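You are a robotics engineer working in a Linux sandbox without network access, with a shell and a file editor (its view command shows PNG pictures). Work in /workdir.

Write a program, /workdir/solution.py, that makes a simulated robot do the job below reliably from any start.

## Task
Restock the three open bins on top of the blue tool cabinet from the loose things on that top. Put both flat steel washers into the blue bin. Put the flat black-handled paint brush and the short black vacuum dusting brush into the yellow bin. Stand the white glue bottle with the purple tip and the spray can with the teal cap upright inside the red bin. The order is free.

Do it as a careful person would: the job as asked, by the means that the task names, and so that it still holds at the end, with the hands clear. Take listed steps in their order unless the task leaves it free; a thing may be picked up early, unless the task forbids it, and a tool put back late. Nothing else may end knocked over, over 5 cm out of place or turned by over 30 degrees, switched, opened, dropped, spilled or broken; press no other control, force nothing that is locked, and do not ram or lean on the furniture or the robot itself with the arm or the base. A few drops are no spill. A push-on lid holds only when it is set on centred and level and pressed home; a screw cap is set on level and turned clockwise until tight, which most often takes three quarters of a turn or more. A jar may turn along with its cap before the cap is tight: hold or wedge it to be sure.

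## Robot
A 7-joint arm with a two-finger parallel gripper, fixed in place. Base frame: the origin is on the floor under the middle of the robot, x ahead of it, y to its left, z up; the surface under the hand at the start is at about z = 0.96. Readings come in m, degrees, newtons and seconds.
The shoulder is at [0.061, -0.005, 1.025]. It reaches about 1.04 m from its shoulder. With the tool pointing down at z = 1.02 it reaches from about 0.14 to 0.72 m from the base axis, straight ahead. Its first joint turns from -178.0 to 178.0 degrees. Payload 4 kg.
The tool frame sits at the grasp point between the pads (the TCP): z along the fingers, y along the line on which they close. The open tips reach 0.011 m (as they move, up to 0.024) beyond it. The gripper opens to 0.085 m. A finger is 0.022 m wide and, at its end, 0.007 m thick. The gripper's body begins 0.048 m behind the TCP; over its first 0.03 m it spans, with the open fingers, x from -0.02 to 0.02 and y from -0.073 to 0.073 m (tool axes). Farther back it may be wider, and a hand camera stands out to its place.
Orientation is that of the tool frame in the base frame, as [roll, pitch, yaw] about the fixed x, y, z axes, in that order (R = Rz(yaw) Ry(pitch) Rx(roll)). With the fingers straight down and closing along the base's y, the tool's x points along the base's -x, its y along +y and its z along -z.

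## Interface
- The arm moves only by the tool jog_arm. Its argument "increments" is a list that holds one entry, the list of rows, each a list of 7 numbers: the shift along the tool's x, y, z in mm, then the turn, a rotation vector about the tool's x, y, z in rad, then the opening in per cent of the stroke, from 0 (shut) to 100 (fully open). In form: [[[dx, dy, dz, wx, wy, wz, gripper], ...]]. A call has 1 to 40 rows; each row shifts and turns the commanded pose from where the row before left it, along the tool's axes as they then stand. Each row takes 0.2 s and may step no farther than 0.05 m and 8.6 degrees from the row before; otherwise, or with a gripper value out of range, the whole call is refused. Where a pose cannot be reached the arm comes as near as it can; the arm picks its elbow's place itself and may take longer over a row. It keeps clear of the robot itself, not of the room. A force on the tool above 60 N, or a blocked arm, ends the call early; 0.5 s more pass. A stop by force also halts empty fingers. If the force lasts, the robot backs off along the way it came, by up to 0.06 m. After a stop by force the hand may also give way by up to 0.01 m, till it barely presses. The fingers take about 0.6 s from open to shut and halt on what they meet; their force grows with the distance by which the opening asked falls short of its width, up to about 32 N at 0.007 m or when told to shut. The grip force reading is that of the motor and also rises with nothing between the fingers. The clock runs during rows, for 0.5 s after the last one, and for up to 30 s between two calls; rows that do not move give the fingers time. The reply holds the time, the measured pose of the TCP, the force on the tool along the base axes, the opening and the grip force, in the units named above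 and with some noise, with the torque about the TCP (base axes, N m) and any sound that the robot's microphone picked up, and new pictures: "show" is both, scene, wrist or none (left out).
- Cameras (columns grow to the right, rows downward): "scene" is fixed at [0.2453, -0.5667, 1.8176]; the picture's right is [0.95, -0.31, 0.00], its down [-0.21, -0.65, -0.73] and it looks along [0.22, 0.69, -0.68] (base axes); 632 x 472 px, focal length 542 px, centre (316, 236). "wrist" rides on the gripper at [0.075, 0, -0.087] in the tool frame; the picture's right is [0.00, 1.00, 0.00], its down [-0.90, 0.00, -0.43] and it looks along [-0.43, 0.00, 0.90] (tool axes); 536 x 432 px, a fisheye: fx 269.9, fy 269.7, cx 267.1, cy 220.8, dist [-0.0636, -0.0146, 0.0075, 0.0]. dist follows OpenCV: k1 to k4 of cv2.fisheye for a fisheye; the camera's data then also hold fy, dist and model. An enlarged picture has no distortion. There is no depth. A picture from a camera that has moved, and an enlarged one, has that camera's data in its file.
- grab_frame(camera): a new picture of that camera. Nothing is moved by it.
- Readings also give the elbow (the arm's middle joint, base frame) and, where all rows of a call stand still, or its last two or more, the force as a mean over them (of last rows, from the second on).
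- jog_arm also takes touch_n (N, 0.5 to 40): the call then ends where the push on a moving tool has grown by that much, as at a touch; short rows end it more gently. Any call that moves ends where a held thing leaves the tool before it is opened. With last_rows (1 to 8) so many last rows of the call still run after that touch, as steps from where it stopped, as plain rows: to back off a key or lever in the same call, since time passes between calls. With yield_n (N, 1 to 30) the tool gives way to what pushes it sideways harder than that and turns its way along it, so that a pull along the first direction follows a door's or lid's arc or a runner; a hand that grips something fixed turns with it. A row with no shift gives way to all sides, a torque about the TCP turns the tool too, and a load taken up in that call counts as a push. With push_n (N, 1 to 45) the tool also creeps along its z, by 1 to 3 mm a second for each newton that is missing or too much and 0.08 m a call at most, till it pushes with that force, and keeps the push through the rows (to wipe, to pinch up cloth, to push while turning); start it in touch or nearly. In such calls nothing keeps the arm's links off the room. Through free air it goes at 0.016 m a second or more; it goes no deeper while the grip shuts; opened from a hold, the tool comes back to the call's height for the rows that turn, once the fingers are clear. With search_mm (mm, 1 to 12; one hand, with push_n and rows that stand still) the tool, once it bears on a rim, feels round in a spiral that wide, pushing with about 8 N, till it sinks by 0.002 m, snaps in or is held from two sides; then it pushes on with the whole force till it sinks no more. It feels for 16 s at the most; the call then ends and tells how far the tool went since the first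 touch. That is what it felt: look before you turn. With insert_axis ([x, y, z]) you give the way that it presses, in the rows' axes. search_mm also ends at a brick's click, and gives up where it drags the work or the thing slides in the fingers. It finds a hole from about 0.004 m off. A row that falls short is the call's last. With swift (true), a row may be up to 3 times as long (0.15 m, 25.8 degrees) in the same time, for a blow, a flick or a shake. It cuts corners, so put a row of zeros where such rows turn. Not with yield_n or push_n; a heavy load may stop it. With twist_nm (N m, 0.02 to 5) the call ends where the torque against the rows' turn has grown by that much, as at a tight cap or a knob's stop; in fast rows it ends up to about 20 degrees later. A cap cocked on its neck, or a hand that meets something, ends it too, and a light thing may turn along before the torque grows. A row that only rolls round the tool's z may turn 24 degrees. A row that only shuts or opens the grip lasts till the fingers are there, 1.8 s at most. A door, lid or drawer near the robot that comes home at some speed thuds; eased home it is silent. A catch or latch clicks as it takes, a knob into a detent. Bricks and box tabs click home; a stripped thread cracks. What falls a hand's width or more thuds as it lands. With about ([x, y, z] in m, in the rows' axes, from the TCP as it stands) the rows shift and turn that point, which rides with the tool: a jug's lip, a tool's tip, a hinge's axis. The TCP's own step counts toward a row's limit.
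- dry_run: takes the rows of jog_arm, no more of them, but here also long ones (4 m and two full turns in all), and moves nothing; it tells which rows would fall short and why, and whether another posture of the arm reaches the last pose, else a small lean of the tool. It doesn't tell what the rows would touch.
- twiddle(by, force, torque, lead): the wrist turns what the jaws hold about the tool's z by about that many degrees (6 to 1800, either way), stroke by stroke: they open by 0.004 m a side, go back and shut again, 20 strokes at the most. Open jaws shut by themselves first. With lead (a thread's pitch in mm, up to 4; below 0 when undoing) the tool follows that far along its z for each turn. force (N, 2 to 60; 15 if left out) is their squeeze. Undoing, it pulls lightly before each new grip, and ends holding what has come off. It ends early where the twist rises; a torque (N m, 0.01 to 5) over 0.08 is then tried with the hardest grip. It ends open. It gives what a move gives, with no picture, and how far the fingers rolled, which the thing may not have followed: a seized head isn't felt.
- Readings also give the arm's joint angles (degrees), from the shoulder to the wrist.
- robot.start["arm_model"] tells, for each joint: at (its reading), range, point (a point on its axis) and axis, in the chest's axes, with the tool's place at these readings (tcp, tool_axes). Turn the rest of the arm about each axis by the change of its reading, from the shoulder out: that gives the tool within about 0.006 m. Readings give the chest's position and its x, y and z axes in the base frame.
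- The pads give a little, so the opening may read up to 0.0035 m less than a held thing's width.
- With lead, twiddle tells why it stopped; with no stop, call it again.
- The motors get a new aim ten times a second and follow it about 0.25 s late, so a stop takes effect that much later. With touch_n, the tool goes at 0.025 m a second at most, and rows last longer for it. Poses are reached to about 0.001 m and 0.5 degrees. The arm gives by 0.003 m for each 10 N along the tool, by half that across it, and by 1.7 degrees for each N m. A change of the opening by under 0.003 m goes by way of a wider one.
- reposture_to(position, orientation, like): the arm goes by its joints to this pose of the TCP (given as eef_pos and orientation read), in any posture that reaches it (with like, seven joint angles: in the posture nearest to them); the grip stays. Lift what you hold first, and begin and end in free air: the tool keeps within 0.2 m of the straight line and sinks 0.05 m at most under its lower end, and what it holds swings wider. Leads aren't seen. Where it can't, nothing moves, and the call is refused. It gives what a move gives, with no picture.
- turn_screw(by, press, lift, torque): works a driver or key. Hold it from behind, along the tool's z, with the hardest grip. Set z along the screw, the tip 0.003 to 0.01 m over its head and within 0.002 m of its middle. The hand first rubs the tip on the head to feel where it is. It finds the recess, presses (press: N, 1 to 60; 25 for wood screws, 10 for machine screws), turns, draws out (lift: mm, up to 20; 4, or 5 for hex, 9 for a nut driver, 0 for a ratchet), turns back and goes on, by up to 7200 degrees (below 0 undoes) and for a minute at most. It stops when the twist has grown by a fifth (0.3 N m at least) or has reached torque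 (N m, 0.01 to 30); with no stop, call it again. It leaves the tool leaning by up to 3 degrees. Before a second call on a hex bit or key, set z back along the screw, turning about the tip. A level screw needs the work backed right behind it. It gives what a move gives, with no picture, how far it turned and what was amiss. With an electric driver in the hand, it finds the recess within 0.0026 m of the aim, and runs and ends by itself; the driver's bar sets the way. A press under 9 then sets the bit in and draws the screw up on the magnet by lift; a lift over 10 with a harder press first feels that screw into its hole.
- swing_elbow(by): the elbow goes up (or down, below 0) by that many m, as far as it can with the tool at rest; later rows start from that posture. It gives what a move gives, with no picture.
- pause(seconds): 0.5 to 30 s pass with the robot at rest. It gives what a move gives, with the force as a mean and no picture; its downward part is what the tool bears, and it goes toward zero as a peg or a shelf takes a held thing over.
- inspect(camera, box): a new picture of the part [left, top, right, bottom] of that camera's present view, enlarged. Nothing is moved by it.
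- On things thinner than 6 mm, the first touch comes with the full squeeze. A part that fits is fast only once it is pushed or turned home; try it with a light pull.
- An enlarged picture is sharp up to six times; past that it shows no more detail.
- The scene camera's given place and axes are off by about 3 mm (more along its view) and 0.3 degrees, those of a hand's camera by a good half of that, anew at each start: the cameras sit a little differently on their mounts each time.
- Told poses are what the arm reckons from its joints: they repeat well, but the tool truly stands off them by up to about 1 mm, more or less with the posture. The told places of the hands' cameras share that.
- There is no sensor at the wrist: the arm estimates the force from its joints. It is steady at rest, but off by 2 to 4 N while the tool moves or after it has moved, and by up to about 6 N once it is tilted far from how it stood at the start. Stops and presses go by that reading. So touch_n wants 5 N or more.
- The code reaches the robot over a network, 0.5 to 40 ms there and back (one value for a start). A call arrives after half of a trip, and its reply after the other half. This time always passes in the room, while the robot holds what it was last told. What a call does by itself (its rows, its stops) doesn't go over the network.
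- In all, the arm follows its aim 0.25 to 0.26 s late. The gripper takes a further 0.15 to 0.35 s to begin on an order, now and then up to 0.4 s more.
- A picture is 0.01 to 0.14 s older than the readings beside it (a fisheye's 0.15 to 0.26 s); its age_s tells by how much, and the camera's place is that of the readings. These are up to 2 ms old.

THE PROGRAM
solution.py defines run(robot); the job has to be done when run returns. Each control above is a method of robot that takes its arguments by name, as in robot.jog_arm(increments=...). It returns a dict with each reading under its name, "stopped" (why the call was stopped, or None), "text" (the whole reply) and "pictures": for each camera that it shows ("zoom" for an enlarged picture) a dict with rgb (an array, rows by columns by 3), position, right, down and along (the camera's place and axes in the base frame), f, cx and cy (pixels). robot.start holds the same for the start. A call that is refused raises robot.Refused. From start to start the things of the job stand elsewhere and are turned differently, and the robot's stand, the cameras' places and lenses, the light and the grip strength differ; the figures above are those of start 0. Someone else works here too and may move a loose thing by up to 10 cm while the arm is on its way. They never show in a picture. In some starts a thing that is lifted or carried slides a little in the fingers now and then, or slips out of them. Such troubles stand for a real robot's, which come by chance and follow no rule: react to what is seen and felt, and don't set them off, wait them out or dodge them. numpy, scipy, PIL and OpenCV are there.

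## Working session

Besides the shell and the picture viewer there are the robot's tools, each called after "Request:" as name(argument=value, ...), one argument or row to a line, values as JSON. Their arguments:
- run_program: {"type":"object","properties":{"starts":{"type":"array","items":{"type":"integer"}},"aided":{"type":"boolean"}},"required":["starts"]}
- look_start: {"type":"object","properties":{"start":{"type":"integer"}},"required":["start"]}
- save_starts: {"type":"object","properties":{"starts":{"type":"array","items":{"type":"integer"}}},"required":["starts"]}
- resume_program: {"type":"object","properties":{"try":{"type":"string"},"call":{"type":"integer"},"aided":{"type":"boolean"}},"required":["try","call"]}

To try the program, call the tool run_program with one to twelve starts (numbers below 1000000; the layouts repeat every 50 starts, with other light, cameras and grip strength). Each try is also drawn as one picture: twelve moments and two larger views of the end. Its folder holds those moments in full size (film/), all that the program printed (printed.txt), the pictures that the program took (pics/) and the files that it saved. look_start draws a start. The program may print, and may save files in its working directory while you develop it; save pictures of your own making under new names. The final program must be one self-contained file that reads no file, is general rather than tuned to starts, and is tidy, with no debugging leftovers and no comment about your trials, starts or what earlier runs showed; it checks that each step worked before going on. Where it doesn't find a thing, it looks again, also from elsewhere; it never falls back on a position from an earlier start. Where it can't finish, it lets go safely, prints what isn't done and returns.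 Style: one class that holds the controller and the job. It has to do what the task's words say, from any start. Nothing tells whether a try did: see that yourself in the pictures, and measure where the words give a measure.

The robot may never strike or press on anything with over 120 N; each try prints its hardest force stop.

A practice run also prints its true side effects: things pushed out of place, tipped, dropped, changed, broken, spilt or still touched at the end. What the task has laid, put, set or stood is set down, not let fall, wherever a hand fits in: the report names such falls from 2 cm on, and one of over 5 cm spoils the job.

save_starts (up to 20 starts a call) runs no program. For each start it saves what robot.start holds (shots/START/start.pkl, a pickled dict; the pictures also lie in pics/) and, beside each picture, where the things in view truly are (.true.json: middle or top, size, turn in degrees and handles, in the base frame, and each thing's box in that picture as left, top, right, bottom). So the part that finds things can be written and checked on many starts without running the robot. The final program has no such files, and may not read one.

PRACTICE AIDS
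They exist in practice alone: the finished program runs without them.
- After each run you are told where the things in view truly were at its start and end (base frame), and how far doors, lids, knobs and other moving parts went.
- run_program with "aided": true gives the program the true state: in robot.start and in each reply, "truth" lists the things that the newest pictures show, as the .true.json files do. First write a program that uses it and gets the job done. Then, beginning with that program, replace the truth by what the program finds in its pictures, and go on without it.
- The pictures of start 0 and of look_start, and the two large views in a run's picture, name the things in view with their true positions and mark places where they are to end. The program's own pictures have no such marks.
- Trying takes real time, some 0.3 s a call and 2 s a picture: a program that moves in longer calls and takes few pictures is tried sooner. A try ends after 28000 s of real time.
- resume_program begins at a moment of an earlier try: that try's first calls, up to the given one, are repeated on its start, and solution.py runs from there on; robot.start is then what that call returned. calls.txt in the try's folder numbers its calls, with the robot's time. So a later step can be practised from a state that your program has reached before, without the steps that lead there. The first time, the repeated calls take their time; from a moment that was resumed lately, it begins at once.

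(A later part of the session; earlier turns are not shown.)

```bash
cd /workdir; cat src/a_head.py src/b_see.py
```

```text
"""Restock the three bins on the tool cabinet from the loose things on its top.

Lengths are in metres, angles in radians, and poses are 4 x 4 matrices in the base frame.
Most helpers work on whole batches of poses, so that plans and fits can be found by sampling.
"""
from collections import namedtuple
from contextlib import suppress
from types import SimpleNamespace

import cv2
import numpy as np
from scipy import fft
from scipy.ndimage import map_coordinates
from scipy.spatial.transform import Rotation

TOP = 0.96                    # height of the mat on the cabinet
BIN_FLOOR = 0.004             # heights above the mat
BIN_HEIGHT = 0.125
BIN_ROOM = (0.110, 0.068)     # half length and half width of a bin's floor
MAT = (0.223, 0.334)          # half depth and half width of the mat
STROKE = 0.085
FAR = 0.09                    # nothing farther off than this matters for clearance
HOVER = 0.06                  # the last look at a thing is taken this far before the grip
NEAR = 0.025                  # the last stretch of setting down goes straight down
ATTEMPTS = 6                  # for each thing
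CAMERA = np.array([0.075, 0, -0.087])
DOWN = np.diag([1.0, -1.0, -1.0, 1.0])

# A shape is a list of solids: middle x, y, z, half sizes x, y, z, and a radius added in x and y.
# A bin's x runs from its low front to its back. The cabinet has its rim, the wall and the shelf.
SHAPES = {
    "cabinet": [(-0.227, 0, 0, 0.004, 0.342, 0.012, 0), (0.227, 0, 0, 0.004, 0.342, 0.012, 0),
                (0, -0.338, 0, 0.231, 0.004, 0.012, 0), (0, 0.338, 0, 0.231, 0.004, 0.012, 0),
                (0.44, 0, 0.5, 0.2, 1.0, 0.6, 0), (0, 0.565, 0.5, 0.3, 0.2, 0.6, 0)],
    "bin": [(0, -0.073, 0.0625, 0.1175, 0.002, 0.0625, 0),
            (0, 0.073, 0.0625, 0.1175, 0.002, 0.0625, 0),
            (0.112, 0, 0.0625, 0.006, 0.075, 0.0625, 0),
            (-0.114, 0, 0.035, 0.0035, 0.075, 0.035, 0),
            (-0.114, -0.069, 0.0625, 0.0035, 0.006, 0.0625, 0),
            (-0.114, 0.069, 0.0625, 0.0035, 0.006, 0.0625, 0)],
    "spray can": [(0, 0, 0.088, 0, 0, 0.088, 0.033)],
    "glue bottle": [(0, 0, 0.054, 0, 0, 0.054, 0.033), (0, 0, 0.115, 0, 0, 0.007, 0.024),
                    (0, 0, 0.136, 0, 0, 0.014, 0.0145), (0, 0, 0.162, 0, 0, 0.013, 0.006)],
    "paint brush": [(-0.035, 0, 0.006, 0.045, 0, 0.006, 0.0095),
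                    (0.058, 0, 0.006, 0.038, 0.021, 0.006, 0)],
    "dusting brush": [(0, 0, -0.015, 0, 0, 0.041, 0.0145), (0.0155, 0, 0.039, 0, 0, 0.019, 0.023)],
    "washer": [(0, 0, 0.0013, 0, 0, 0.0013, 0.012)],
}

# For each kind of thing, in the order of work: its bin, how many there are, its width where it is
# gripped and the least that reads as a hold, the openings with which the fingers come, squeeze and
# go, the pitch and roll of the tool that it bears, and how far back from its middle it is gripped.
# A washer is squeezed only lightly, or it springs out from between the fingertips.
Handling = namedtuple("Handling", "bin count width least come squeeze go pitch roll span")
JOB = {
    "spray can": Handling("red", 1, 0.066, 0.050, 0.085, [0], 0.082, 0.9, 0, 0),
    "glue bottle": Handling("red", 1, 0.0285, 0.019, 0.060, [0], 0.052, 0.9, 0, 0),
    "paint brush": Handling("yellow", 1, 0.016, 0.007, 0.036, [0], 0.025, 0.7, 0, -0.07),
    "dusting brush": Handling("yellow", 1, 0.029, 0.019, 0.052, [0], 0.038, 0.7, 0.4, -0.04),
    "washer": Handling("blue", 2, 0.024, 0.0224, 0.038, [0.0255, 0.0215], 0.030, 0, 0, 0),
}
BINS = ("red", "blue", "yellow")
TALL = {"spray can": 0.033, "glue bottle": 0.021}     # height of the axis when it lies

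# For the flat things: the height of the outline and of the top, and the least score of a sighting.
Flat = namedtuple("Flat", "outline top score")
FLAT = {"washer": Flat(0.002, 0.0025, 0.7), "paint brush": Flat(0.008, 0.011, 0.47),
        "dusting brush": Flat(0.018, 0.033, 0.62)}

# The choices in setting down, lowest and highest: x and y in the bin, the tool's yaw, its added lean
# in x and y, the gap left below, and the shift in x and y and the outward lean above the bin.
PLACING = np.array([(-0.09, -0.05, -2.6, -0.6, -0.6, 0, -0.12, -0.08, 0),
                    (0.09, 0.05, 2.6, 0.6, 0.6, 0.016, 0.04, 0.08, 0.5)])

# Colours as ranges of OpenCV's hue, saturation and value.
COLOURS = {
    "red": [((0, 105, 28), (9, 255, 255)), ((162, 105, 28), (180, 255, 255))],
    "yellow": [((17, 115, 70), (34, 255, 255))],
    "blue": [((101, 80, 35), (122, 255, 255))],
    "teal": [((76, 80, 45), (98, 255, 255))],
    "purple": [((125, 65, 55), (152, 255, 255))],
    "white": [((0, 0, 105), (180, 70, 255))],
    "label": [((0, 0, 85), (180, 80, 255)), ((76, 60, 45), (98, 255, 255))],
}


def shift(x=0.0, y=0.0, z=0.0):
    step = np.stack(np.broadcast_arrays(x, y, z), -1)
    pose = np.tile(np.eye(4), step.shape[:-1] + (1, 1))
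    pose[..., :3, 3] = step
    return pose


def turn(x=0.0, y=0.0, z=0.0):
    vector = np.stack(np.broadcast_arrays(x, y, z), -1)
    pose = np.tile(np.eye(4), vector.shape[:-1] + (1, 1))
    matrix = Rotation.from_rotvec(vector.reshape(-1, 3)).as_matrix()
    pose[..., :3, :3] = matrix.reshape(vector.shape[:-1] + (3, 3))
    return pose


def lean(x, y):
    """The turn that swings what points down toward the level direction (x, y), by its length."""
    return turn(y, -x)


def ground(x, y, heading, height=0.0):
    return shift(x, y, TOP + height) @ turn(z=heading)


def heading_of(pose):
    return np.arctan2(pose[..., 1, 0], pose[..., 0, 0])


def wrap(angle):
    return (angle + np.pi) % (2 * np.pi) - np.pi


def tool_pose(reading):
    pose = shift(*reading["eef_pos"])
    pose[:3, :3] = Rotation.from_euler("xyz", reading["orientation"], degrees=True).as_matrix()
    return pose


def to_pose(vector):
    x, y, z, lean_x, lean_y, yaw = np.moveaxis(vector, -1, 0)
    return shift(x, y, z) @ lean(lean_x, lean_y) @ turn(z=yaw) @ DOWN


def to_vector(pose):
    """A tool pose as its place, its lean in x and y, and its yaw, which is least facing outward."""
    (x, y, z), finger = np.moveaxis(pose[..., :3, 3], -1, 0), np.moveaxis(pose[..., :3, 2], -1, 0)
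    leaning = finger[:2] / np.sinc(np.arccos(np.clip(-finger[2], -1, 1)) / np.pi)
    azimuth = np.arctan2(y, x)
    return np.stack([x, y, z, *leaning, azimuth + wrap(heading_of(lean(*-leaning) @ pose) - azimuth)], -1)


def between(start, end, count):
    """Poses on the straight ways from each start to its end."""
    start, end = to_vector(start), to_vector(end)
    end[..., 5] = start[..., 5] + wrap(end[..., 5] - start[..., 5])
    return to_pose(np.linspace(start, end, count, axis=-2))


def apart(first, second):
    """How far two poses are apart, a turn counted at an arm of 0.12 m."""
    difference = (first - second)[..., :3, :] * (0.085, 0.085, 0.085, 1)
    return np.linalg.norm(difference, axis=(-2, -1))


def apply(pose, points):
    return points @ np.swapaxes(pose[..., :3, :3], -1, -2) + pose[..., None, :3, 3]


def over(value, limit, scale):
    """A penalty that is nil up to the limit and one at a scale beyond it."""
    return (np.maximum(value - limit, 0) / scale) ** 2


def ring(radius, z, count=16):
    angle = np.arange(count) * 2 * np.pi / count
    return np.column_stack([radius * np.cos(angle), radius * np.sin(angle), np.full(count, z)])


def along(corners, step):
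    """Evenly spaced points on a line through the corners."""
    corners = np.array(corners, float)
    way = np.r_[0, np.cumsum(np.linalg.norm(np.diff(corners, axis=0), axis=1))]
    at = np.linspace(0, way[-1], max(2, round(way[-1] / step) + 1))
    return np.column_stack([np.interp(at, way, column) for column in corners.T])


def skin(solids):
    """Points spread over the sides of a shape."""
    points = []
    for x, y, z, half_x, half_y, half_z, radius in solids:
        circle = apply(turn(z=np.pi / 16), ring(1, 0))
        edge = np.sign(circle) * (half_x, half_y, 0) + radius * circle
        edge = along([*edge, edge[0]], 0.012)[:-1] + (x, y, z)
        spiral = np.tile(edge, (int(np.ceil(half_z / 0.03 - 0.25)), 1))
        spiral[:, 2] += np.linspace(-half_z, half_z, len(spiral))
        points += [edge - (0, 0, half_z), spiral, edge + (0, 0, half_z)]
    return np.vstack(points)


def body(kind, base, rest=np.eye(4), solids=None):
    """A thing: its level frame on what it rests on, and how its shape lies in that frame."""
    return SimpleNamespace(kind=kind, base=base, rest=rest, solids=solids or SHAPES[kind])


def distance(points, bodies):
    """Signed distance from each point to the nearest of the bodies, up to FAR."""
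    flat = np.ascontiguousarray(points.reshape(-1, 3).T, np.float32)
    nearest = np.full(flat.shape[1], FAR, np.float32)
    for thing in bodies:
        solids = np.array(thing.solids, np.float32)
        inverse = np.linalg.inv(thing.base @ thing.rest).astype(np.float32)
        local = inverse[:3, :3] @ flat + inverse[:3, 3:]
        extent = solids[:, 3:6] + solids[:, 6:] + 0.07
        low, high = (solids[:, :3] - extent).min(0), (solids[:, :3] + extent).max(0)
        near = np.flatnonzero(((local > low[:, None]) & (local < high[:, None])).all(0))
        local, best = local[:, near], nearest[near]
        for solid in solids:
            x, y, z = np.abs(local - solid[:3, None]) - solid[3:6, None]
            best = np.minimum(best, corner_distance(corner_distance(x, y) - solid[6], z))
        nearest[near] = best
    return nearest.reshape(points.shape[:-1])


def corner_distance(a, b):
    return np.sqrt(np.maximum(a, 0) ** 2 + np.maximum(b, 0) ** 2) + np.minimum(np.maximum(a, b), 0)


def tip_reach(width):
    """How far the fingertips stand beyond the TCP: they swing on links as they open."""
    return np.sqrt(0.0572 ** 2 - (width / 2 - 0.0059) ** 2) - 0.033


def tip_corners(width):
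    return np.array([(x, side * (width / 2 + y), tip_reach(width))
                     for x in (-0.011, 0.011) for y in (0, 0.007) for side in (-1, 1)])


def hand_balls(width):
    """The fingers, the gripper, its cameras and the wrist as balls (x, y, z, radius), tool frame."""
    inner, tip = 500 * width, 1000 * tip_reach(width)
    knuckle = (np.interp(width, (0, 0.03, 0.06, STROKE), (56, 60.5, 62.5, 62)), -63 - 295 * width)
    side = [(x, inner + 3.5, tip - 4, 4.5) for x in (-7, 0, 7)]
    side += [(x, inner + 6.5, tip - z, 7) for x in (-4, 4) for z in (12, 23, 34)]
    side += [(x, y, z, 7) for x in (-7.5, 7.5) for y, z in along([(inner + 24, tip - 50), knuckle], 12)]
    side += [(x, y, z, 7) for x in (-13, 13) for y, z in along([(inner + 7, tip - 45), (13, -78)], 19)]
    side += [(0, 12, -63, 16), (0, 27, -83, 17), (-47, 10, -91, 9), (-47, 10, -112, 10),
             (-39, 10, -91, 9), (84, 7, -90, 8), (91, 7, -103, 8), (71, 7, -96, 8), (78, 7, -109, 8),
             (64, 34, -152, 14), (64, 12, -152, 14), (44, 34, -152, 14)]
    middle = [(*point, 8) for point in ring(30, -110, 14)]
    middle += [(58, 0, -112, 7), (45, 0, -118, 7), (0, 0, -310, 50)]
    middle += [(0, 0, z, 39) for z in (-138, -160, -190, -220, -250, -280)]
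    side = np.array(side)
    return np.vstack([side, side * (1, -1, 1, 1), middle]) / 1000


def project(view, points):
    """Columns and rows of points in a view's picture."""
    ray = points - view["position"]
    x, y, z = ray @ view["right"], ray @ view["down"], ray @ view["along"]
    if view.get("model") == "fisheye":
        radius = np.hypot(x, y) + 1e-9
        angle = np.minimum(np.arctan2(radius, z), 1.5)
        scale = angle * np.polyval([*view["dist"][::-1], 1], angle ** 2) / radius
    else:
        scale = 1 / np.maximum(z, 0.01)
    return (view["cx"] - 0.5 + view["f"] * scale * x,
            view["cy"] - 0.5 + view.get("fy", view["f"]) * scale * y)


def sample(view, image, points, outside=0.0):
    column, row = project(view, points)
    return map_coordinates(image, [row, column], order=1, cval=outside, output=np.float32)


def colour_mask(view, colour):
    return np.any([cv2.inRange(view["hsv"], low, high) for low, high in COLOURS[colour]], axis=0)


def disc(radius):
    return cv2.getStructuringElement(cv2.MORPH_ELLIPSE, (2 * radius + 1,) * 2)


def grow(mask, pixels):
    return cv2.dilate(mask.astype(np.uint8), disc(pixels)) > 0


def silhouette(view, bodies):
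    """The pixels of a view that the hulls of these bodies cover."""
    mask = np.zeros(view["rgb"].shape[:2], np.uint8)
    for thing in bodies:
        pixels = np.column_stack(project(view, apply(thing.base @ thing.rest, skin(thing.solids))))
        cv2.fillConvexPoly(mask, cv2.convexHull(pixels.round().astype(np.int32)), 1)
    return mask > 0


def coloured_parts(kind):
    """The convex parts of a bin (named by its colour) or of a tall thing, by their colour.

    The first colour is the one whose outline shows sharply.
    """
    if kind == "spray can":
        cap = [ring(0.033, z, 30) for z in (0.131, 0.15, 0.17)] + [ring(0.029, 0.1755, 30)]
        return {"teal": [np.vstack(cap)], "label": [ring(0.031, z, 12) for z in (0.008, 0.05, 0.09)]}
    if kind == "glue bottle":
        collar = [ring(0.0143, z, 20) for z in (0.134, 0.141, 0.149)]
        nozzle = [ring(0.007, 0.153, 8), ring(0.005, 0.164, 8), ring(0.003, 0.175, 8)]
        return {"purple": [np.vstack(collar), np.vstack(nozzle)],
                "white": [ring(0.017, 0.092), ring(0.014, 0.108)]}
    high = np.array([(-0.1165, 0.075, 0.125), (0.1165, 0.075, 0.125), (-0.116, 0.073, 0.069)])
    low = np.array([(-0.113, 0.071, 0.001), (0.113, 0.071, 0.001)])
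    mirror = np.array((1, -1, 1))
    side = np.array([high[0], high[1], low[1], low[0]])
    walls = [side, side * mirror, [high[1], high[1] * mirror, low[1] * mirror, low[1]],
             [high[2], high[2] * mirror, low[0] * mirror, low[0]], [*low, *low[::-1] * mirror]]
    return {kind: [np.vstack([along([wall[i - 1], wall[i]], 0.012) for i in range(4)])
                   for wall in walls]}


def contour(eye, parts):
    """Which points of the convex parts lie on their common outline, as seen from the eye."""
    sight = np.vstack(parts).mean(0) - eye
    across = np.linalg.svd(sight[None])[2][1:]
    canvas, drawn = np.zeros((1000, 1000), np.uint8), []
    for part in parts:
        ray = part - eye
        flat = ray @ across.T * (sight @ sight / np.maximum(ray @ sight, 1e-4))[:, None]
        drawn.append(np.int32(np.clip(1500 * flat + 500, 2, 997)))
        cv2.fillConvexPoly(canvas, cv2.convexHull(drawn[-1]), 1)
    column, row = np.vstack(drawn).T
    return grow(canvas == 0, 1)[row, column]


def lying(height, roll=0.0):
    """The rest of a shape whose z runs along the ground frame's x at this height."""
    return shift(z=height) @ turn(x=roll) @ turn(y=np.pi / 2)


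def outlines(kind, on_mat):
    """For each way that a flat thing can lie: its rest, and its outline as seen from above.

    An outline is a list of (line, shade). The thing is on the left of each line, and the shade
    tells how much brighter it is there. In a bin it is not brightness but greyness that counts.
< truncated lines 329-380 >
...                         # the things of the job, as last seen
        self.held = None
        self.surveys = 0

    def minimise(self, cost, low, high, first=600, rounds=10, batch=150, seeds=()):
        """Search a box of parameters for the least cost, in ever finer steps round the best."""
        low, high = np.array(low, float), np.array(high, float)
        share = self.random.beta(1.5, 1.5, (first, len(low)))
        tried = np.vstack([*seeds, low + share * (high - low)])
        costs = cost(tried)
        for spread, keep in zip(np.geomspace(0.12, 0.003, rounds), np.geomspace(20, 3, rounds)):
            best = np.argsort(costs)[:round(keep)]
            steps = self.random.normal(0, spread, (batch, len(low))) * (high - low)
            steps *= self.random.random(steps.shape) < max(0.35, 2.5 / len(low))
            fresh = np.clip(tried[self.random.choice(best, batch)] + steps, low, high)
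            tried, costs = np.vstack([tried[best], fresh]), np.r_[costs[best], cost(fresh)]
        return tried[costs.argmin()], costs.min()

    # ---------------------------------------------------------------- seeing

    def view(self, picture, on_hand):
        """A picture with its colours and the pixels that the hand or the lens's rim hides."""
        view = dict(picture, on_hand=on_hand)
        view["hsv"] = cv2.cvtColor(cv2.GaussianBlur(view["rgb"], (0, 0), 0.7), cv2.COLOR_RGB2HSV)
        hidden = np.zeros(view["rgb"].shape[:2], np.uint8)
        if view.get("model") == "fisheye":
            hidden[:] = 1
            cv2.circle(hidden, (round(view["cx"]), round(view["cy"])), round(0.97 * view["f"]), 0, -1)
        balls = hand_balls(self.reading["gripper_width"])
        for middle, radius in zip(apply(self.pose, balls[:, :3]), balls[:, 3] + 0.003):
            ray = middle - view["position"]
            if ray @ view["along"] > 0.03:
                across = np.linalg.svd(ray[None])[2][1:]
                edge = np.column_stack(project(view, middle + ring(radius, 0)[:, :2] @ across))
                cv2.fillConvexPoly(hidden, cv2.convexHull(edge.round().astype(np.int32)), 1)
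        view["hidden"] = hidden > 0
        if self.held:
            view["hidden"] |= silhouette(view, [body(self.held.kind, self.pose @ self.held.base,
                                                     self.held.rest)])
        return view

    @staticmethod
    def beyond(view, colour, points):
        """By how many pixels points lie outside a colour (inside: below 0; hidden: not a number)."""
        if colour not in view:
            mask = colour_mask(view, colour).astype(np.uint8)
            gap = (cv2.distanceTransform(1 - mask, cv2.DIST_L2, 3) + mask - 0.5
                   - cv2.distanceTransform(mask, cv2.DIST_L2, 3))
            view[colour] = np.where(view["hidden"], np.float32(np.nan), gap.clip(-99, 99))
        return sample(view, view[colour], points, np.nan)

    def stray(self, views, kind, poses):
        """The share of a thing at each pose that would lie outside its colours in the views."""
        total, weight = 0, 0
        for colour, parts in coloured_parts(kind).items():
            points = apply(poses, np.vstack(parts)[::3])
            for view in views:
                gap = self.beyond(view, colour, points)
                total += np.nan_to_num(np.sqrt(np.clip(gap - 1, 0, 20) / 20), nan=0.06).sum(-1)
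                weight += np.where(np.isnan(gap), 0.1, 1).sum(-1)
        return total / weight

    def fit(self, views, kind, near, span, rest=np.eye(4), first=600):
        """The ground frame, within a span (x, y, heading) of another, that suits a thing's colours.

        Also gives the misfit: near 0 where its outline is seen there, 1 where it is not.
        """
        def stray(tries):
            return self.stray(views, kind, ground(*tries.T) @ rest)

        def misfit(tries):
            poses, total, weight = ground(*tries.T) @ rest, 0, 0
            for view, points in zip(views, edges):
                points = apply(poses, points)
                slack = 0.003 if view["on_hand"] else 0.012
                slack = 1 + slack * view["f"] / np.linalg.norm(points[0, 0] - view["position"])
                gap = np.abs(self.beyond(view, colour, points)) / slack
                trust = 1.0 if view["on_hand"] else 0.5
                total += trust * np.nan_to_num(1 - np.exp(-gap ** 2), nan=0.1).sum(-1)
                weight += trust * np.where(np.isnan(gap), 0.1, 1).sum(-1)
            return total / weight + (0 if kind in BINS else stray(tries))

        colour, parts = next(iter(coloured_parts(kind).items()))
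        middle, fine = np.r_[near[:2, 3], heading_of(near)], np.minimum(span, (0.015, 0.015, 0.1))
        if span[0] > fine[0]:
            middle, _ = self.minimise(stray, middle - span, middle + span, first, 8, 100, [middle])
        for reach in (fine, fine / 3):
            placed = [apply(ground(*middle) @ rest, part) for part in parts]
            edges = [np.vstack(parts)[contour(view["position"], placed)] for view in views]
            middle, cost = self.minimise(misfit, middle - reach, middle + reach, 80, 5, 30, [middle])
        return ground(*middle), cost

    def find_cabinet(self, views):
        """Fit the blue rim with the dark mat inside it."""
        corners = np.array([(1, 1), (-1, 1), (-1, -1), (1, -1), (1, 1)])
        rim, inside = (along(np.column_stack([corners * np.add(MAT, by), np.full(5, z)]), 0.03)
                       for by, z in ((0.004, 0.012), (-0.02, 0)))
        maps = []
        for view in views:
            off = cv2.distanceTransform(np.uint8(~colour_mask(view, "blue")), cv2.DIST_L2, 3)
            on_top = (view["hsv"][..., 2] < 90) & (view["hsv"][..., 1] < 80)
            on_top |= colour_mask(view, "red") | colour_mask(view, "yellow")
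            maps += [(view, np.sqrt(np.minimum(off / 20, 1)), rim),
                     (view, cv2.GaussianBlur(np.float32(~on_top), (0, 0), 3), inside)]

        def cost(tries):
            poses = ground(*tries.T)
            return np.mean([sample(view, image, apply(poses, points), 0.7).mean(-1)
                            for view, image, points in maps], axis=0)

        best, misfit = self.minimise(cost, (0.4, -0.25, -0.2), (0.85, 0.25, 0.2), 3000, 12, 200)
        return body("cabinet", ground(*best)) if misfit < 0.6 else None

    def find_bin(self, views, colour):
        """The ground frame of a bin anywhere on the cabinet, or None."""
        fits = []
        while len(fits) < 12 and not any(misfit < 0.4 for _, misfit in fits):
            rough, _ = self.fit(views, colour, self.cabinet.base, (0.18, 0.29, np.pi), first=2500)
            fits += [self.fit(views, colour, rough @ turn(z=quarter * np.pi / 2), (0.05, 0.05, 0.4),
                              first=150) for quarter in range(4)]
        base, misfit = min(fits, key=lambda fit: fit[1])
        self.note("bin", colour, [round(float(f[1]), 2) for f in fits])
        return base if misfit < 0.55 else None

    def find_tall(self, views, kind, near, span):
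        """The sighting, if any, of a tall thing within a span of a place, standing or fallen over."""
        stands, misfit = self.fit(views, kind, near, (*span, 0), first=2500)
        self.note("tall", kind, misfit)
        if misfit > 0.3:
            rest = lying(TALL[kind]) @ shift(z=-0.088)
            lies, other = self.fit(views, kind, near, (*span, np.pi), rest, first=8000)
            self.note("lying", kind, other)
            if other < min(misfit, 0.5):
                return [body(kind, lies, rest)]
        return [body(kind, stands)] if misfit < 0.5 else []

    def surface(self, view, colour, height, others, window=None):
        """A view redrawn from above, 1 mm to the pixel, on the mat or on a bin's floor.

        Gives the frame of the drawing, the points that its pixels show, and which of them are not
        hidden by the hand, the bins or the other things.
        """
        owner, half = (self.bins[colour], BIN_ROOM) if colour else (self.cabinet, MAT)
        frame = owner.base @ shift(z=BIN_FLOOR if colour else 0)
        low, high = -np.array(half), np.array(half)
        if window:
            middle = (np.linalg.inv(frame) @ window[0])[:2, 3].clip(low, high)
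            low, high = np.maximum(low, middle - window[1]), np.minimum(high, middle + window[1])
        frame = frame @ shift(*low)
        x, y = np.mgrid[0:high[0] - low[0]:0.001, 0:high[1] - low[1]:0.001]
        points = apply(frame, np.stack([x, y, np.full_like(x, height)], -1))
        hidden = sample(view, np.float32(view["hidden"]), points, 1) > 0
        eye = apply(np.linalg.inv(frame), view["position"][None])[0]
        shadow = np.zeros(x.shape, np.uint8)
        for thing in [*self.bins.values(), *others]:
            for solids in [[solid] for solid in thing.solids] if thing is owner else [thing.solids]:
                ray = apply(np.linalg.inv(frame) @ thing.base @ thing.rest, skin(solids)) - eye
                cast = eye + ray * ((height - eye[2]) / np.minimum(ray[:, 2:], -0.005))
                cv2.fillConvexPoly(shadow, cv2.convexHull(np.int32(1000 * cast[:, 1::-1])), 1)
        return frame, points, ~grow(hidden | (shadow > 0), 4)

    def find_flat(self, view, kind, colour=None, window=None):
        """The best matches of a flat thing in a view, on the mat or in a bin, each with its score."""
        others = [thing for thing in self.things
                  if thing.kind in TALL or (kind == "dusting brush" != thing.kind and not colour)]
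        frame, points, seen = self.surface(view, colour, FLAT[kind].outline, others, window)
        if seen.sum() < 500:
            return []
        pixel = view["f"] * 0.001 / np.linalg.norm(points[seen].mean(0) - view["position"])
        rgb = cv2.GaussianBlur(np.float32(view["rgb"]), (0, 0), max(0.5, 0.5 * pixel))
        shade = -np.log(np.ptp(rgb, axis=2) + 40) if colour else np.log(rgb.mean(2) + 10)
        shade = cv2.GaussianBlur(sample(view, shade, points), (0, 0), 0.8)
        if kind == "dusting brush" and not colour:      # black on black: its fine detail gives it away
            detail = np.hypot(*np.gradient(shade - cv2.GaussianBlur(shade, (0, 0), 2)))
            detail = 1 - np.exp(-(detail / (4 * np.median(detail[seen]))) ** 2)
            shade = 0.5 * cv2.morphologyEx(shade - 2 * detail, cv2.MORPH_OPEN, disc(3))
            shade = cv2.GaussianBlur(cv2.dilate(shade, disc(1)), (0, 0), 1.5)
        slope = np.tensordot((1, 1j), np.gradient(shade), 1)
        tone = np.tanh(2 * (shade - np.median(shade[seen])))
        share = 0 if kind == "washer" else 0.4
        slope *= (1 - share) * seen / np.hypot(np.abs(slope), 0.04)
        tone *= share * seen
        found = []
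        for rest, outline in outlines(kind, not colour):
            for place, score in self.matches(slope, tone, stencil(outline),
                                             1 if kind == "washer" else 72):
                found.append(body(kind, frame @ shift(*place[:2]) @ turn(z=place[2]), rest))
                found[-1].score = score
        self.note("flat", kind, colour, [round(float(f.score), 2) for f in self.distinct(found)[:3]])
        return self.distinct([thing for thing in found if thing.score > FLAT[kind].score])

    def find_contents(self, view, colour):
        """Boxes round whatever lies in a bin: all that has not the hue of its floor."""
        frame, points, seen = self.surface(view, colour, 0.008, self.things)
        rgb = np.stack([sample(view, view["rgb"][..., band], points) for band in range(3)], -1)
        hue = cv2.GaussianBlur(rgb + 1, (0, 0), 1.5)
        hue /= hue.sum(-1, keepdims=True)
        floor = np.median(hue[seen], axis=0) - 1 / 3
        foreign = seen & ((hue - 1 / 3) @ floor < 0.4 * floor @ floor)
        boxes = []
        for blob in cv2.findContours(np.uint8(grow(foreign, 3)), cv2.RETR_EXTERNAL,
                                     cv2.CHAIN_APPROX_SIMPLE)[0]:
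            (x, y), (length, width), angle = cv2.minAreaRect(blob[..., ::-1])
            if length * width > 400:
                boxes.append(body("contents", frame @ shift(x / 1000, y / 1000) @ turn(z=np.radians(angle)),
                                  solids=[(0, 0, 0.02, length / 2000, width / 2000, 0.02, 0)]))
                self.note("contents", colour, x, y, length, width)
        return boxes

    def matches(self, slope, tone, marks, headings):
        """The few places (x, y, heading) where a stencil suits a drawing's slopes and tones best."""
        def cost(places):
            spin = np.exp(1j * places[:, 2:])
            score = 0
            for image, points, weights in ((slope, marks.edge, marks.normals * spin),
                                           (tone, marks.fill, marks.tones)):
                cells = 1000 * (points * spin + (places[:, :2] @ (1, 1j))[:, None])
                values = map_coordinates(image, [cells.real, cells.imag], order=1)
                score += (values * weights.conj()).real.sum(-1)
            return -score

        def spectrum(points, weights):
            stamp = np.zeros(size, np.complex64)
            cells = np.round(points / 0.002)
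            np.add.at(stamp, (np.int32(cells.real), np.int32(cells.imag)), weights)
            return fft.fft2(stamp).conj()

        rows, columns = len(tone) // 2, len(tone.T) // 2
        size = [fft.next_fast_len(side + 52) for side in (rows, columns)]
        slopes, tones = (fft.fft2(np.complex64(image[:2 * rows, :2 * columns])
                                  .reshape(rows, 2, columns, 2).mean((1, 3)), size)
                         for image in (slope, tone))
        angles = np.arange(headings) * 2 * np.pi / headings
        scores = [fft.ifft2(slopes * spectrum(marks.edge * spin, marks.normals * spin)
                            + tones * spectrum(marks.fill * spin, marks.tones)).real[:rows, :columns]
                  for spin in np.exp(1j * angles)]
        best, which = np.max(scores, axis=0), np.argmax(scores, axis=0)
        span = (0.004, 0.004, 0.08 * (headings > 1))
        for _ in range(3):
            i, j = np.unravel_index(best.argmax(), best.shape)
            best[max(i - 8, 0):i + 9, max(j - 8, 0):j + 9] = -1
            place = np.array([0.002 * i, 0.002 * j, angles[which[i, j]]])
            place, lowest = self.minimise(cost, place - span, place + span, 80, 6, 30, [place])
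            yield place, -lowest

    @staticmethod
    def distinct(matches):
        """The matches from best to worst, without those that repeat a better one."""
        kept = []
        for match in sorted(matches, key=lambda thing: -thing.score):
            if all(np.linalg.norm(match.base[:2, 3] - other.base[:2, 3]) > 0.018 for other in kept):
                kept.append(match)
        return kept

    def note(self, *words):
        pass

    @property
    def pose(self):
        return tool_pose(self.reading)
```

```bash
cd /workdir; sed -n 322,365p src/a_head.py; sed -n 1,22p src/b_see.py; cat src/c_look.py
```

```text
def outlines(kind, on_mat):
    """For each way that a flat thing can lie: its rest, and its outline as seen from above.

    An outline is a list of (line, shade). The thing is on the left of each line, and the shade
    tells how much brighter it is there. In a bin it is not brightness but greyness that counts.
    """
    circle = ring(1, 0, 24)[[*range(24), 0], :2]
    if kind == "washer":
        return [(np.eye(4), [(0.012 * circle, 1), (0.0065 * circle[::-1], 1.5)])]
    if kind == "paint brush":
        side = np.array([(0.029, 0.02), (0.021, 0.012), (0.008, 0.0065), (-0.01, 0.0065),
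                         (-0.06, 0.009), (-0.083, 0.0065)])
        inner, edge, outer = ([*half, *half[::-1] * (1, -1)]
                              for half in (side + (0, by) for by in (-0.002, 0, 0.0015)))
        ferrule = [(0.057, -0.021), (0.057, 0.021), (0.0305, 0.021), (0.0305, -0.021), (0.057, -0.021)]
        bristles = [(0.057, -0.021), (0.092, -0.022), (0.092, 0.022), (0.057, 0.021)]
        return [(np.eye(4), [(outer, -0.4), (inner, 0.4), (ferrule, 1), (bristles, 0.7)] if on_mat
                 else [([*edge, *bristles, edge[0]], 1)])]
    tube = [(0.016, 0.0145), (-0.055, 0.0135), (-0.055, -0.0135), (0.016, -0.0145)]
    arc = circle[[*range(16, 24), *range(9)]] * (0.021, 0.027)
    dark = -1 if on_mat else 1
    return [(lying(0.018, roll), [(tube, dark), (arc + (0.039, 0.0155 * np.sin(roll)), 0.6 * dark)])
            for roll in (-1.9, 1.9, np.pi)]


def stencil(outline):
    """An outline as weighted points, x + iy: on its edge with their normals, and inside it."""
    grid = np.mgrid[-0.09:0.1:0.004, -0.046:0.05:0.004].reshape(2, -1).T
    edge, normals, tones = [], [], np.zeros(len(grid))
    for line, shade in outline:
        inside = [cv2.pointPolygonTest(np.float32(line), point, True) > 0.001 for point in grid]
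        line = along(line, 0.002) @ (1, 1j)
        edge += [*(line[1:] + line[:-1]) / 2]
        normals += [*1j * np.diff(line) * shade]
        tones[inside] += shade * np.sign((line[:-1].conj() @ line[1:]).imag)
    return SimpleNamespace(edge=np.array(edge), normals=normals / np.abs(normals).sum(),
                           fill=grid[tones != 0] @ (1, 1j),
                           tones=tones[tones != 0] / np.abs(tones).sum())


class Restocker:
    """Finds the things, plans grips and ways that keep clear, and does and checks the job."""

    def __init__(self, robot):
        self.robot = robot
        self.reading = robot.start
        self.aim = self.pose
        self.opening = STROKE
        self.random = np.random.default_rng(0)
        model = robot.start["arm_model"]
        joints = np.array(model["point"])
        self.shoulder = robot.start["chest position"] + np.r_[joints[0, :2], joints[1, 2]]
        self.links = np.linalg.norm(np.diff([*joints[[1, 3, 5]], model["tcp"]], axis=0), axis=1)
        self.cabinet = None
        self.bins = {}
        self.contents = {colour: [] for colour in BINS}     # what lay in the bins beforehand
        self.things = []                                    # the things of the job, as last seen
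        self.held = None
        self.surveys = 0

    def minimise(self, cost, low, high, first=600, rounds=10, batch=150, seeds=()):
        """Search a box of parameters for the least cost, in ever finer steps round the best."""
    def glance(self, camera="wrist"):
        return self.view(self.robot.grab_frame(camera=camera)["pictures"][camera], camera == "wrist")

    def close_up(self, point, radius):
        """An enlarged picture of what is round a point, by the hand's camera."""
        lens = self.robot.start["pictures"]["wrist"]
        point = apply(tool_pose(self.robot.start) @ np.linalg.inv(self.pose), point[None])[0]
        column, row = project(lens, point)
        half = lens["f"] * np.arctan(radius / np.linalg.norm(point - lens["position"]))
        box = np.clip([column - half, row - half, column + half, row + half],
                      0, lens["rgb"].shape[1::-1] * 2)
        reply = self.robot.inspect(camera="wrist", box=[int(side) for side in box])
        return self.view(reply["pictures"]["zoom"], True)

    def look_from(self, point, height=0.37):
        """Bring the hand's camera straight over a point, leaning the tool out as reach demands."""
        azimuth = np.arctan2(*(point[:2] - self.shoulder[:2])[::-1])
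        poses = (ground(*point[:2], azimuth, height) @ turn(y=-np.linspace(0.44, 1.0, 15))
                 @ DOWN @ shift(*-CAMERA))
        self.travel(poses[self.strain(poses).argmin()], STROKE)

    def bin_of(self, thing):
        """The colour of the bin that a thing is in, if any."""
        middle = apply(thing.base @ thing.rest, skin(thing.solids)).mean(0, keepdims=True)
        for colour, box in self.bins.items():
            if (np.abs(apply(np.linalg.inv(box.base), middle)[0, :2]) < BIN_ROOM).all():
                return colour
        return None

    def is_done(self, thing):
        fallen = thing.kind in TALL and thing.rest[2, 2] < 0.5
        return self.bin_of(thing) == JOB[thing.kind].bin and not fallen

    def missing(self, kind):
        return JOB[kind].count - sum(thing.kind == kind for thing in self.things)

    def add_things(self, found):
        """Note those of the sightings that are of things whose place is not known."""
        for thing in found:
            known = [other.base[:2, 3] for other in self.things if other.kind == thing.kind]
            if self.missing(thing.kind) and all(np.linalg.norm(thing.base[:2, 3] - place) > 0.015
                                                for place in known):
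                self.things.append(thing)
                self.note("ADD", thing.kind, thing.base[:3, 3], np.degrees(heading_of(thing.base)))

    def move_bin(self, colour, base):
        """Note a bin's new place, with all that lies in it."""
        box = self.bins.setdefault(colour, body("bin", base))
        move = base @ np.linalg.inv(box.base)
        inside = [thing for thing in self.things if self.bin_of(thing) == colour]
        for thing in [box, *inside, *self.contents[colour]]:
            thing.base = move @ thing.base
        self.note("BIN", colour, base[:2, 3], np.degrees(heading_of(base)))

    def look_for_cabinet(self):
        for azimuth in (0, 0.35, -0.35):
            self.travel(turn(z=azimuth) @ ground(0.48, 0, 0, 0.34) @ turn(y=-0.44) @ DOWN, STROKE)
            self.cabinet = self.find_cabinet([self.glance(), self.glance("scene")])
            if self.cabinet:
                return
        raise RuntimeError("the cabinet is not to be seen")

    def survey(self):
        """Look over the whole top, from other places each time, and note where everything is."""
        if not self.cabinet:
            self.look_for_cabinet()
        depth, width = ((-0.1, 0.22), (-0.06, 0.26), (0.06, 0.22), (-0.15, 0.28))[self.surveys % 4]
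        self.surveys += 1
        side = 1 if self.pose[1, 3] > self.cabinet.base[1, 3] else -1
        wide, close = [], []
        for y in side * np.linspace(width, -width, 5):
            point = (self.cabinet.base @ shift(depth, y))[:3, 3]
            self.look_from(point)
            wide.append(self.glance())
            close.append(self.close_up(point + (0.03, 0, 0), 0.2))
        wide.append(self.glance("scene"))
        for colour in BINS:
            base = self.find_bin(wide, colour)
            if base is None:
                raise RuntimeError(f"the {colour} bin is not to be seen")
            self.move_bin(colour, base)
        self.things = [thing for thing in self.things if thing.kind in FLAT and self.is_done(thing)]
        for kind in TALL:
            self.add_things(self.find_tall(wide, kind, self.cabinet.base, MAT))
        for kind in filter(self.missing, FLAT):
            self.add_things(self.distinct(sum((self.find_flat(view, kind) for view in close), [])))

    def look_into(self, colour):
        """Look into a bin from above: note its place, what it held before, and what has come in."""
        middle = self.bins[colour].base[:3, 3]
        self.look_from(middle + (-0.03 * (self.surveys % 3), 0, 0))
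        wide, close = [self.glance(), self.glance("scene")], self.close_up(middle, 0.15)
        self.look_round(wide)
        base, misfit = self.fit(wide, colour, self.bins[colour].base, (0.015, 0.015, 0.1))
        self.note("refit", misfit)
        if misfit < 0.5:
            self.move_bin(colour, base)
        for kind in filter(self.missing, JOB):
            self.add_things(self.find_flat(close, kind, colour) if kind in FLAT
                            else self.find_tall(wide, kind, base, (0.13, 0.13)))
        if not any(self.bin_of(thing) == colour for thing in self.things):
            self.contents[colour] = self.find_contents(close, colour)

    def look_round(self, views):
        """Follow the bins and tall things that are seen to have been moved; tell whether any was."""
        moved = False
        tall = [(thing.kind, thing) for thing in self.things if thing.kind in TALL]
        for name, thing in [*self.bins.items(), *tall]:
            before = self.stray(views, name, thing.base @ thing.rest)
            if before < 0.08:
                continue
            base, misfit = self.fit(views, name, thing.base, (0.12, 0.12, 0.4), thing.rest, 300)
            after = self.stray(views, name, base @ thing.rest)
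            self.note("round", name, before, after, misfit, np.linalg.norm((base - thing.base)[:2, 3]))
            if misfit < 0.5 and after < before - 0.06:
                moved = True
                self.note("MOVED", name)
                if name in BINS:
                    self.move_bin(name, base)
                else:
                    thing.base = base
        return moved

    def look_again(self, thing, views):
        """A fresh sighting of a thing near its last place, or None."""
        if thing.kind in TALL:
            found = self.find_tall(views, thing.kind, thing.base, (0.13, 0.13))
        else:
            found = self.find_flat(self.close_up(thing.base[:3, 3], 0.14), thing.kind,
                                   self.bin_of(thing), (thing.base, 0.16))
        found = min(found[:JOB[thing.kind].count], default=None,
                    key=lambda other: np.linalg.norm((other.base - thing.base)[:2, 3]))
        self.note("again", thing.kind, found and found.base[:3, 3], found and apart(found.base, thing.base))
        return found
```

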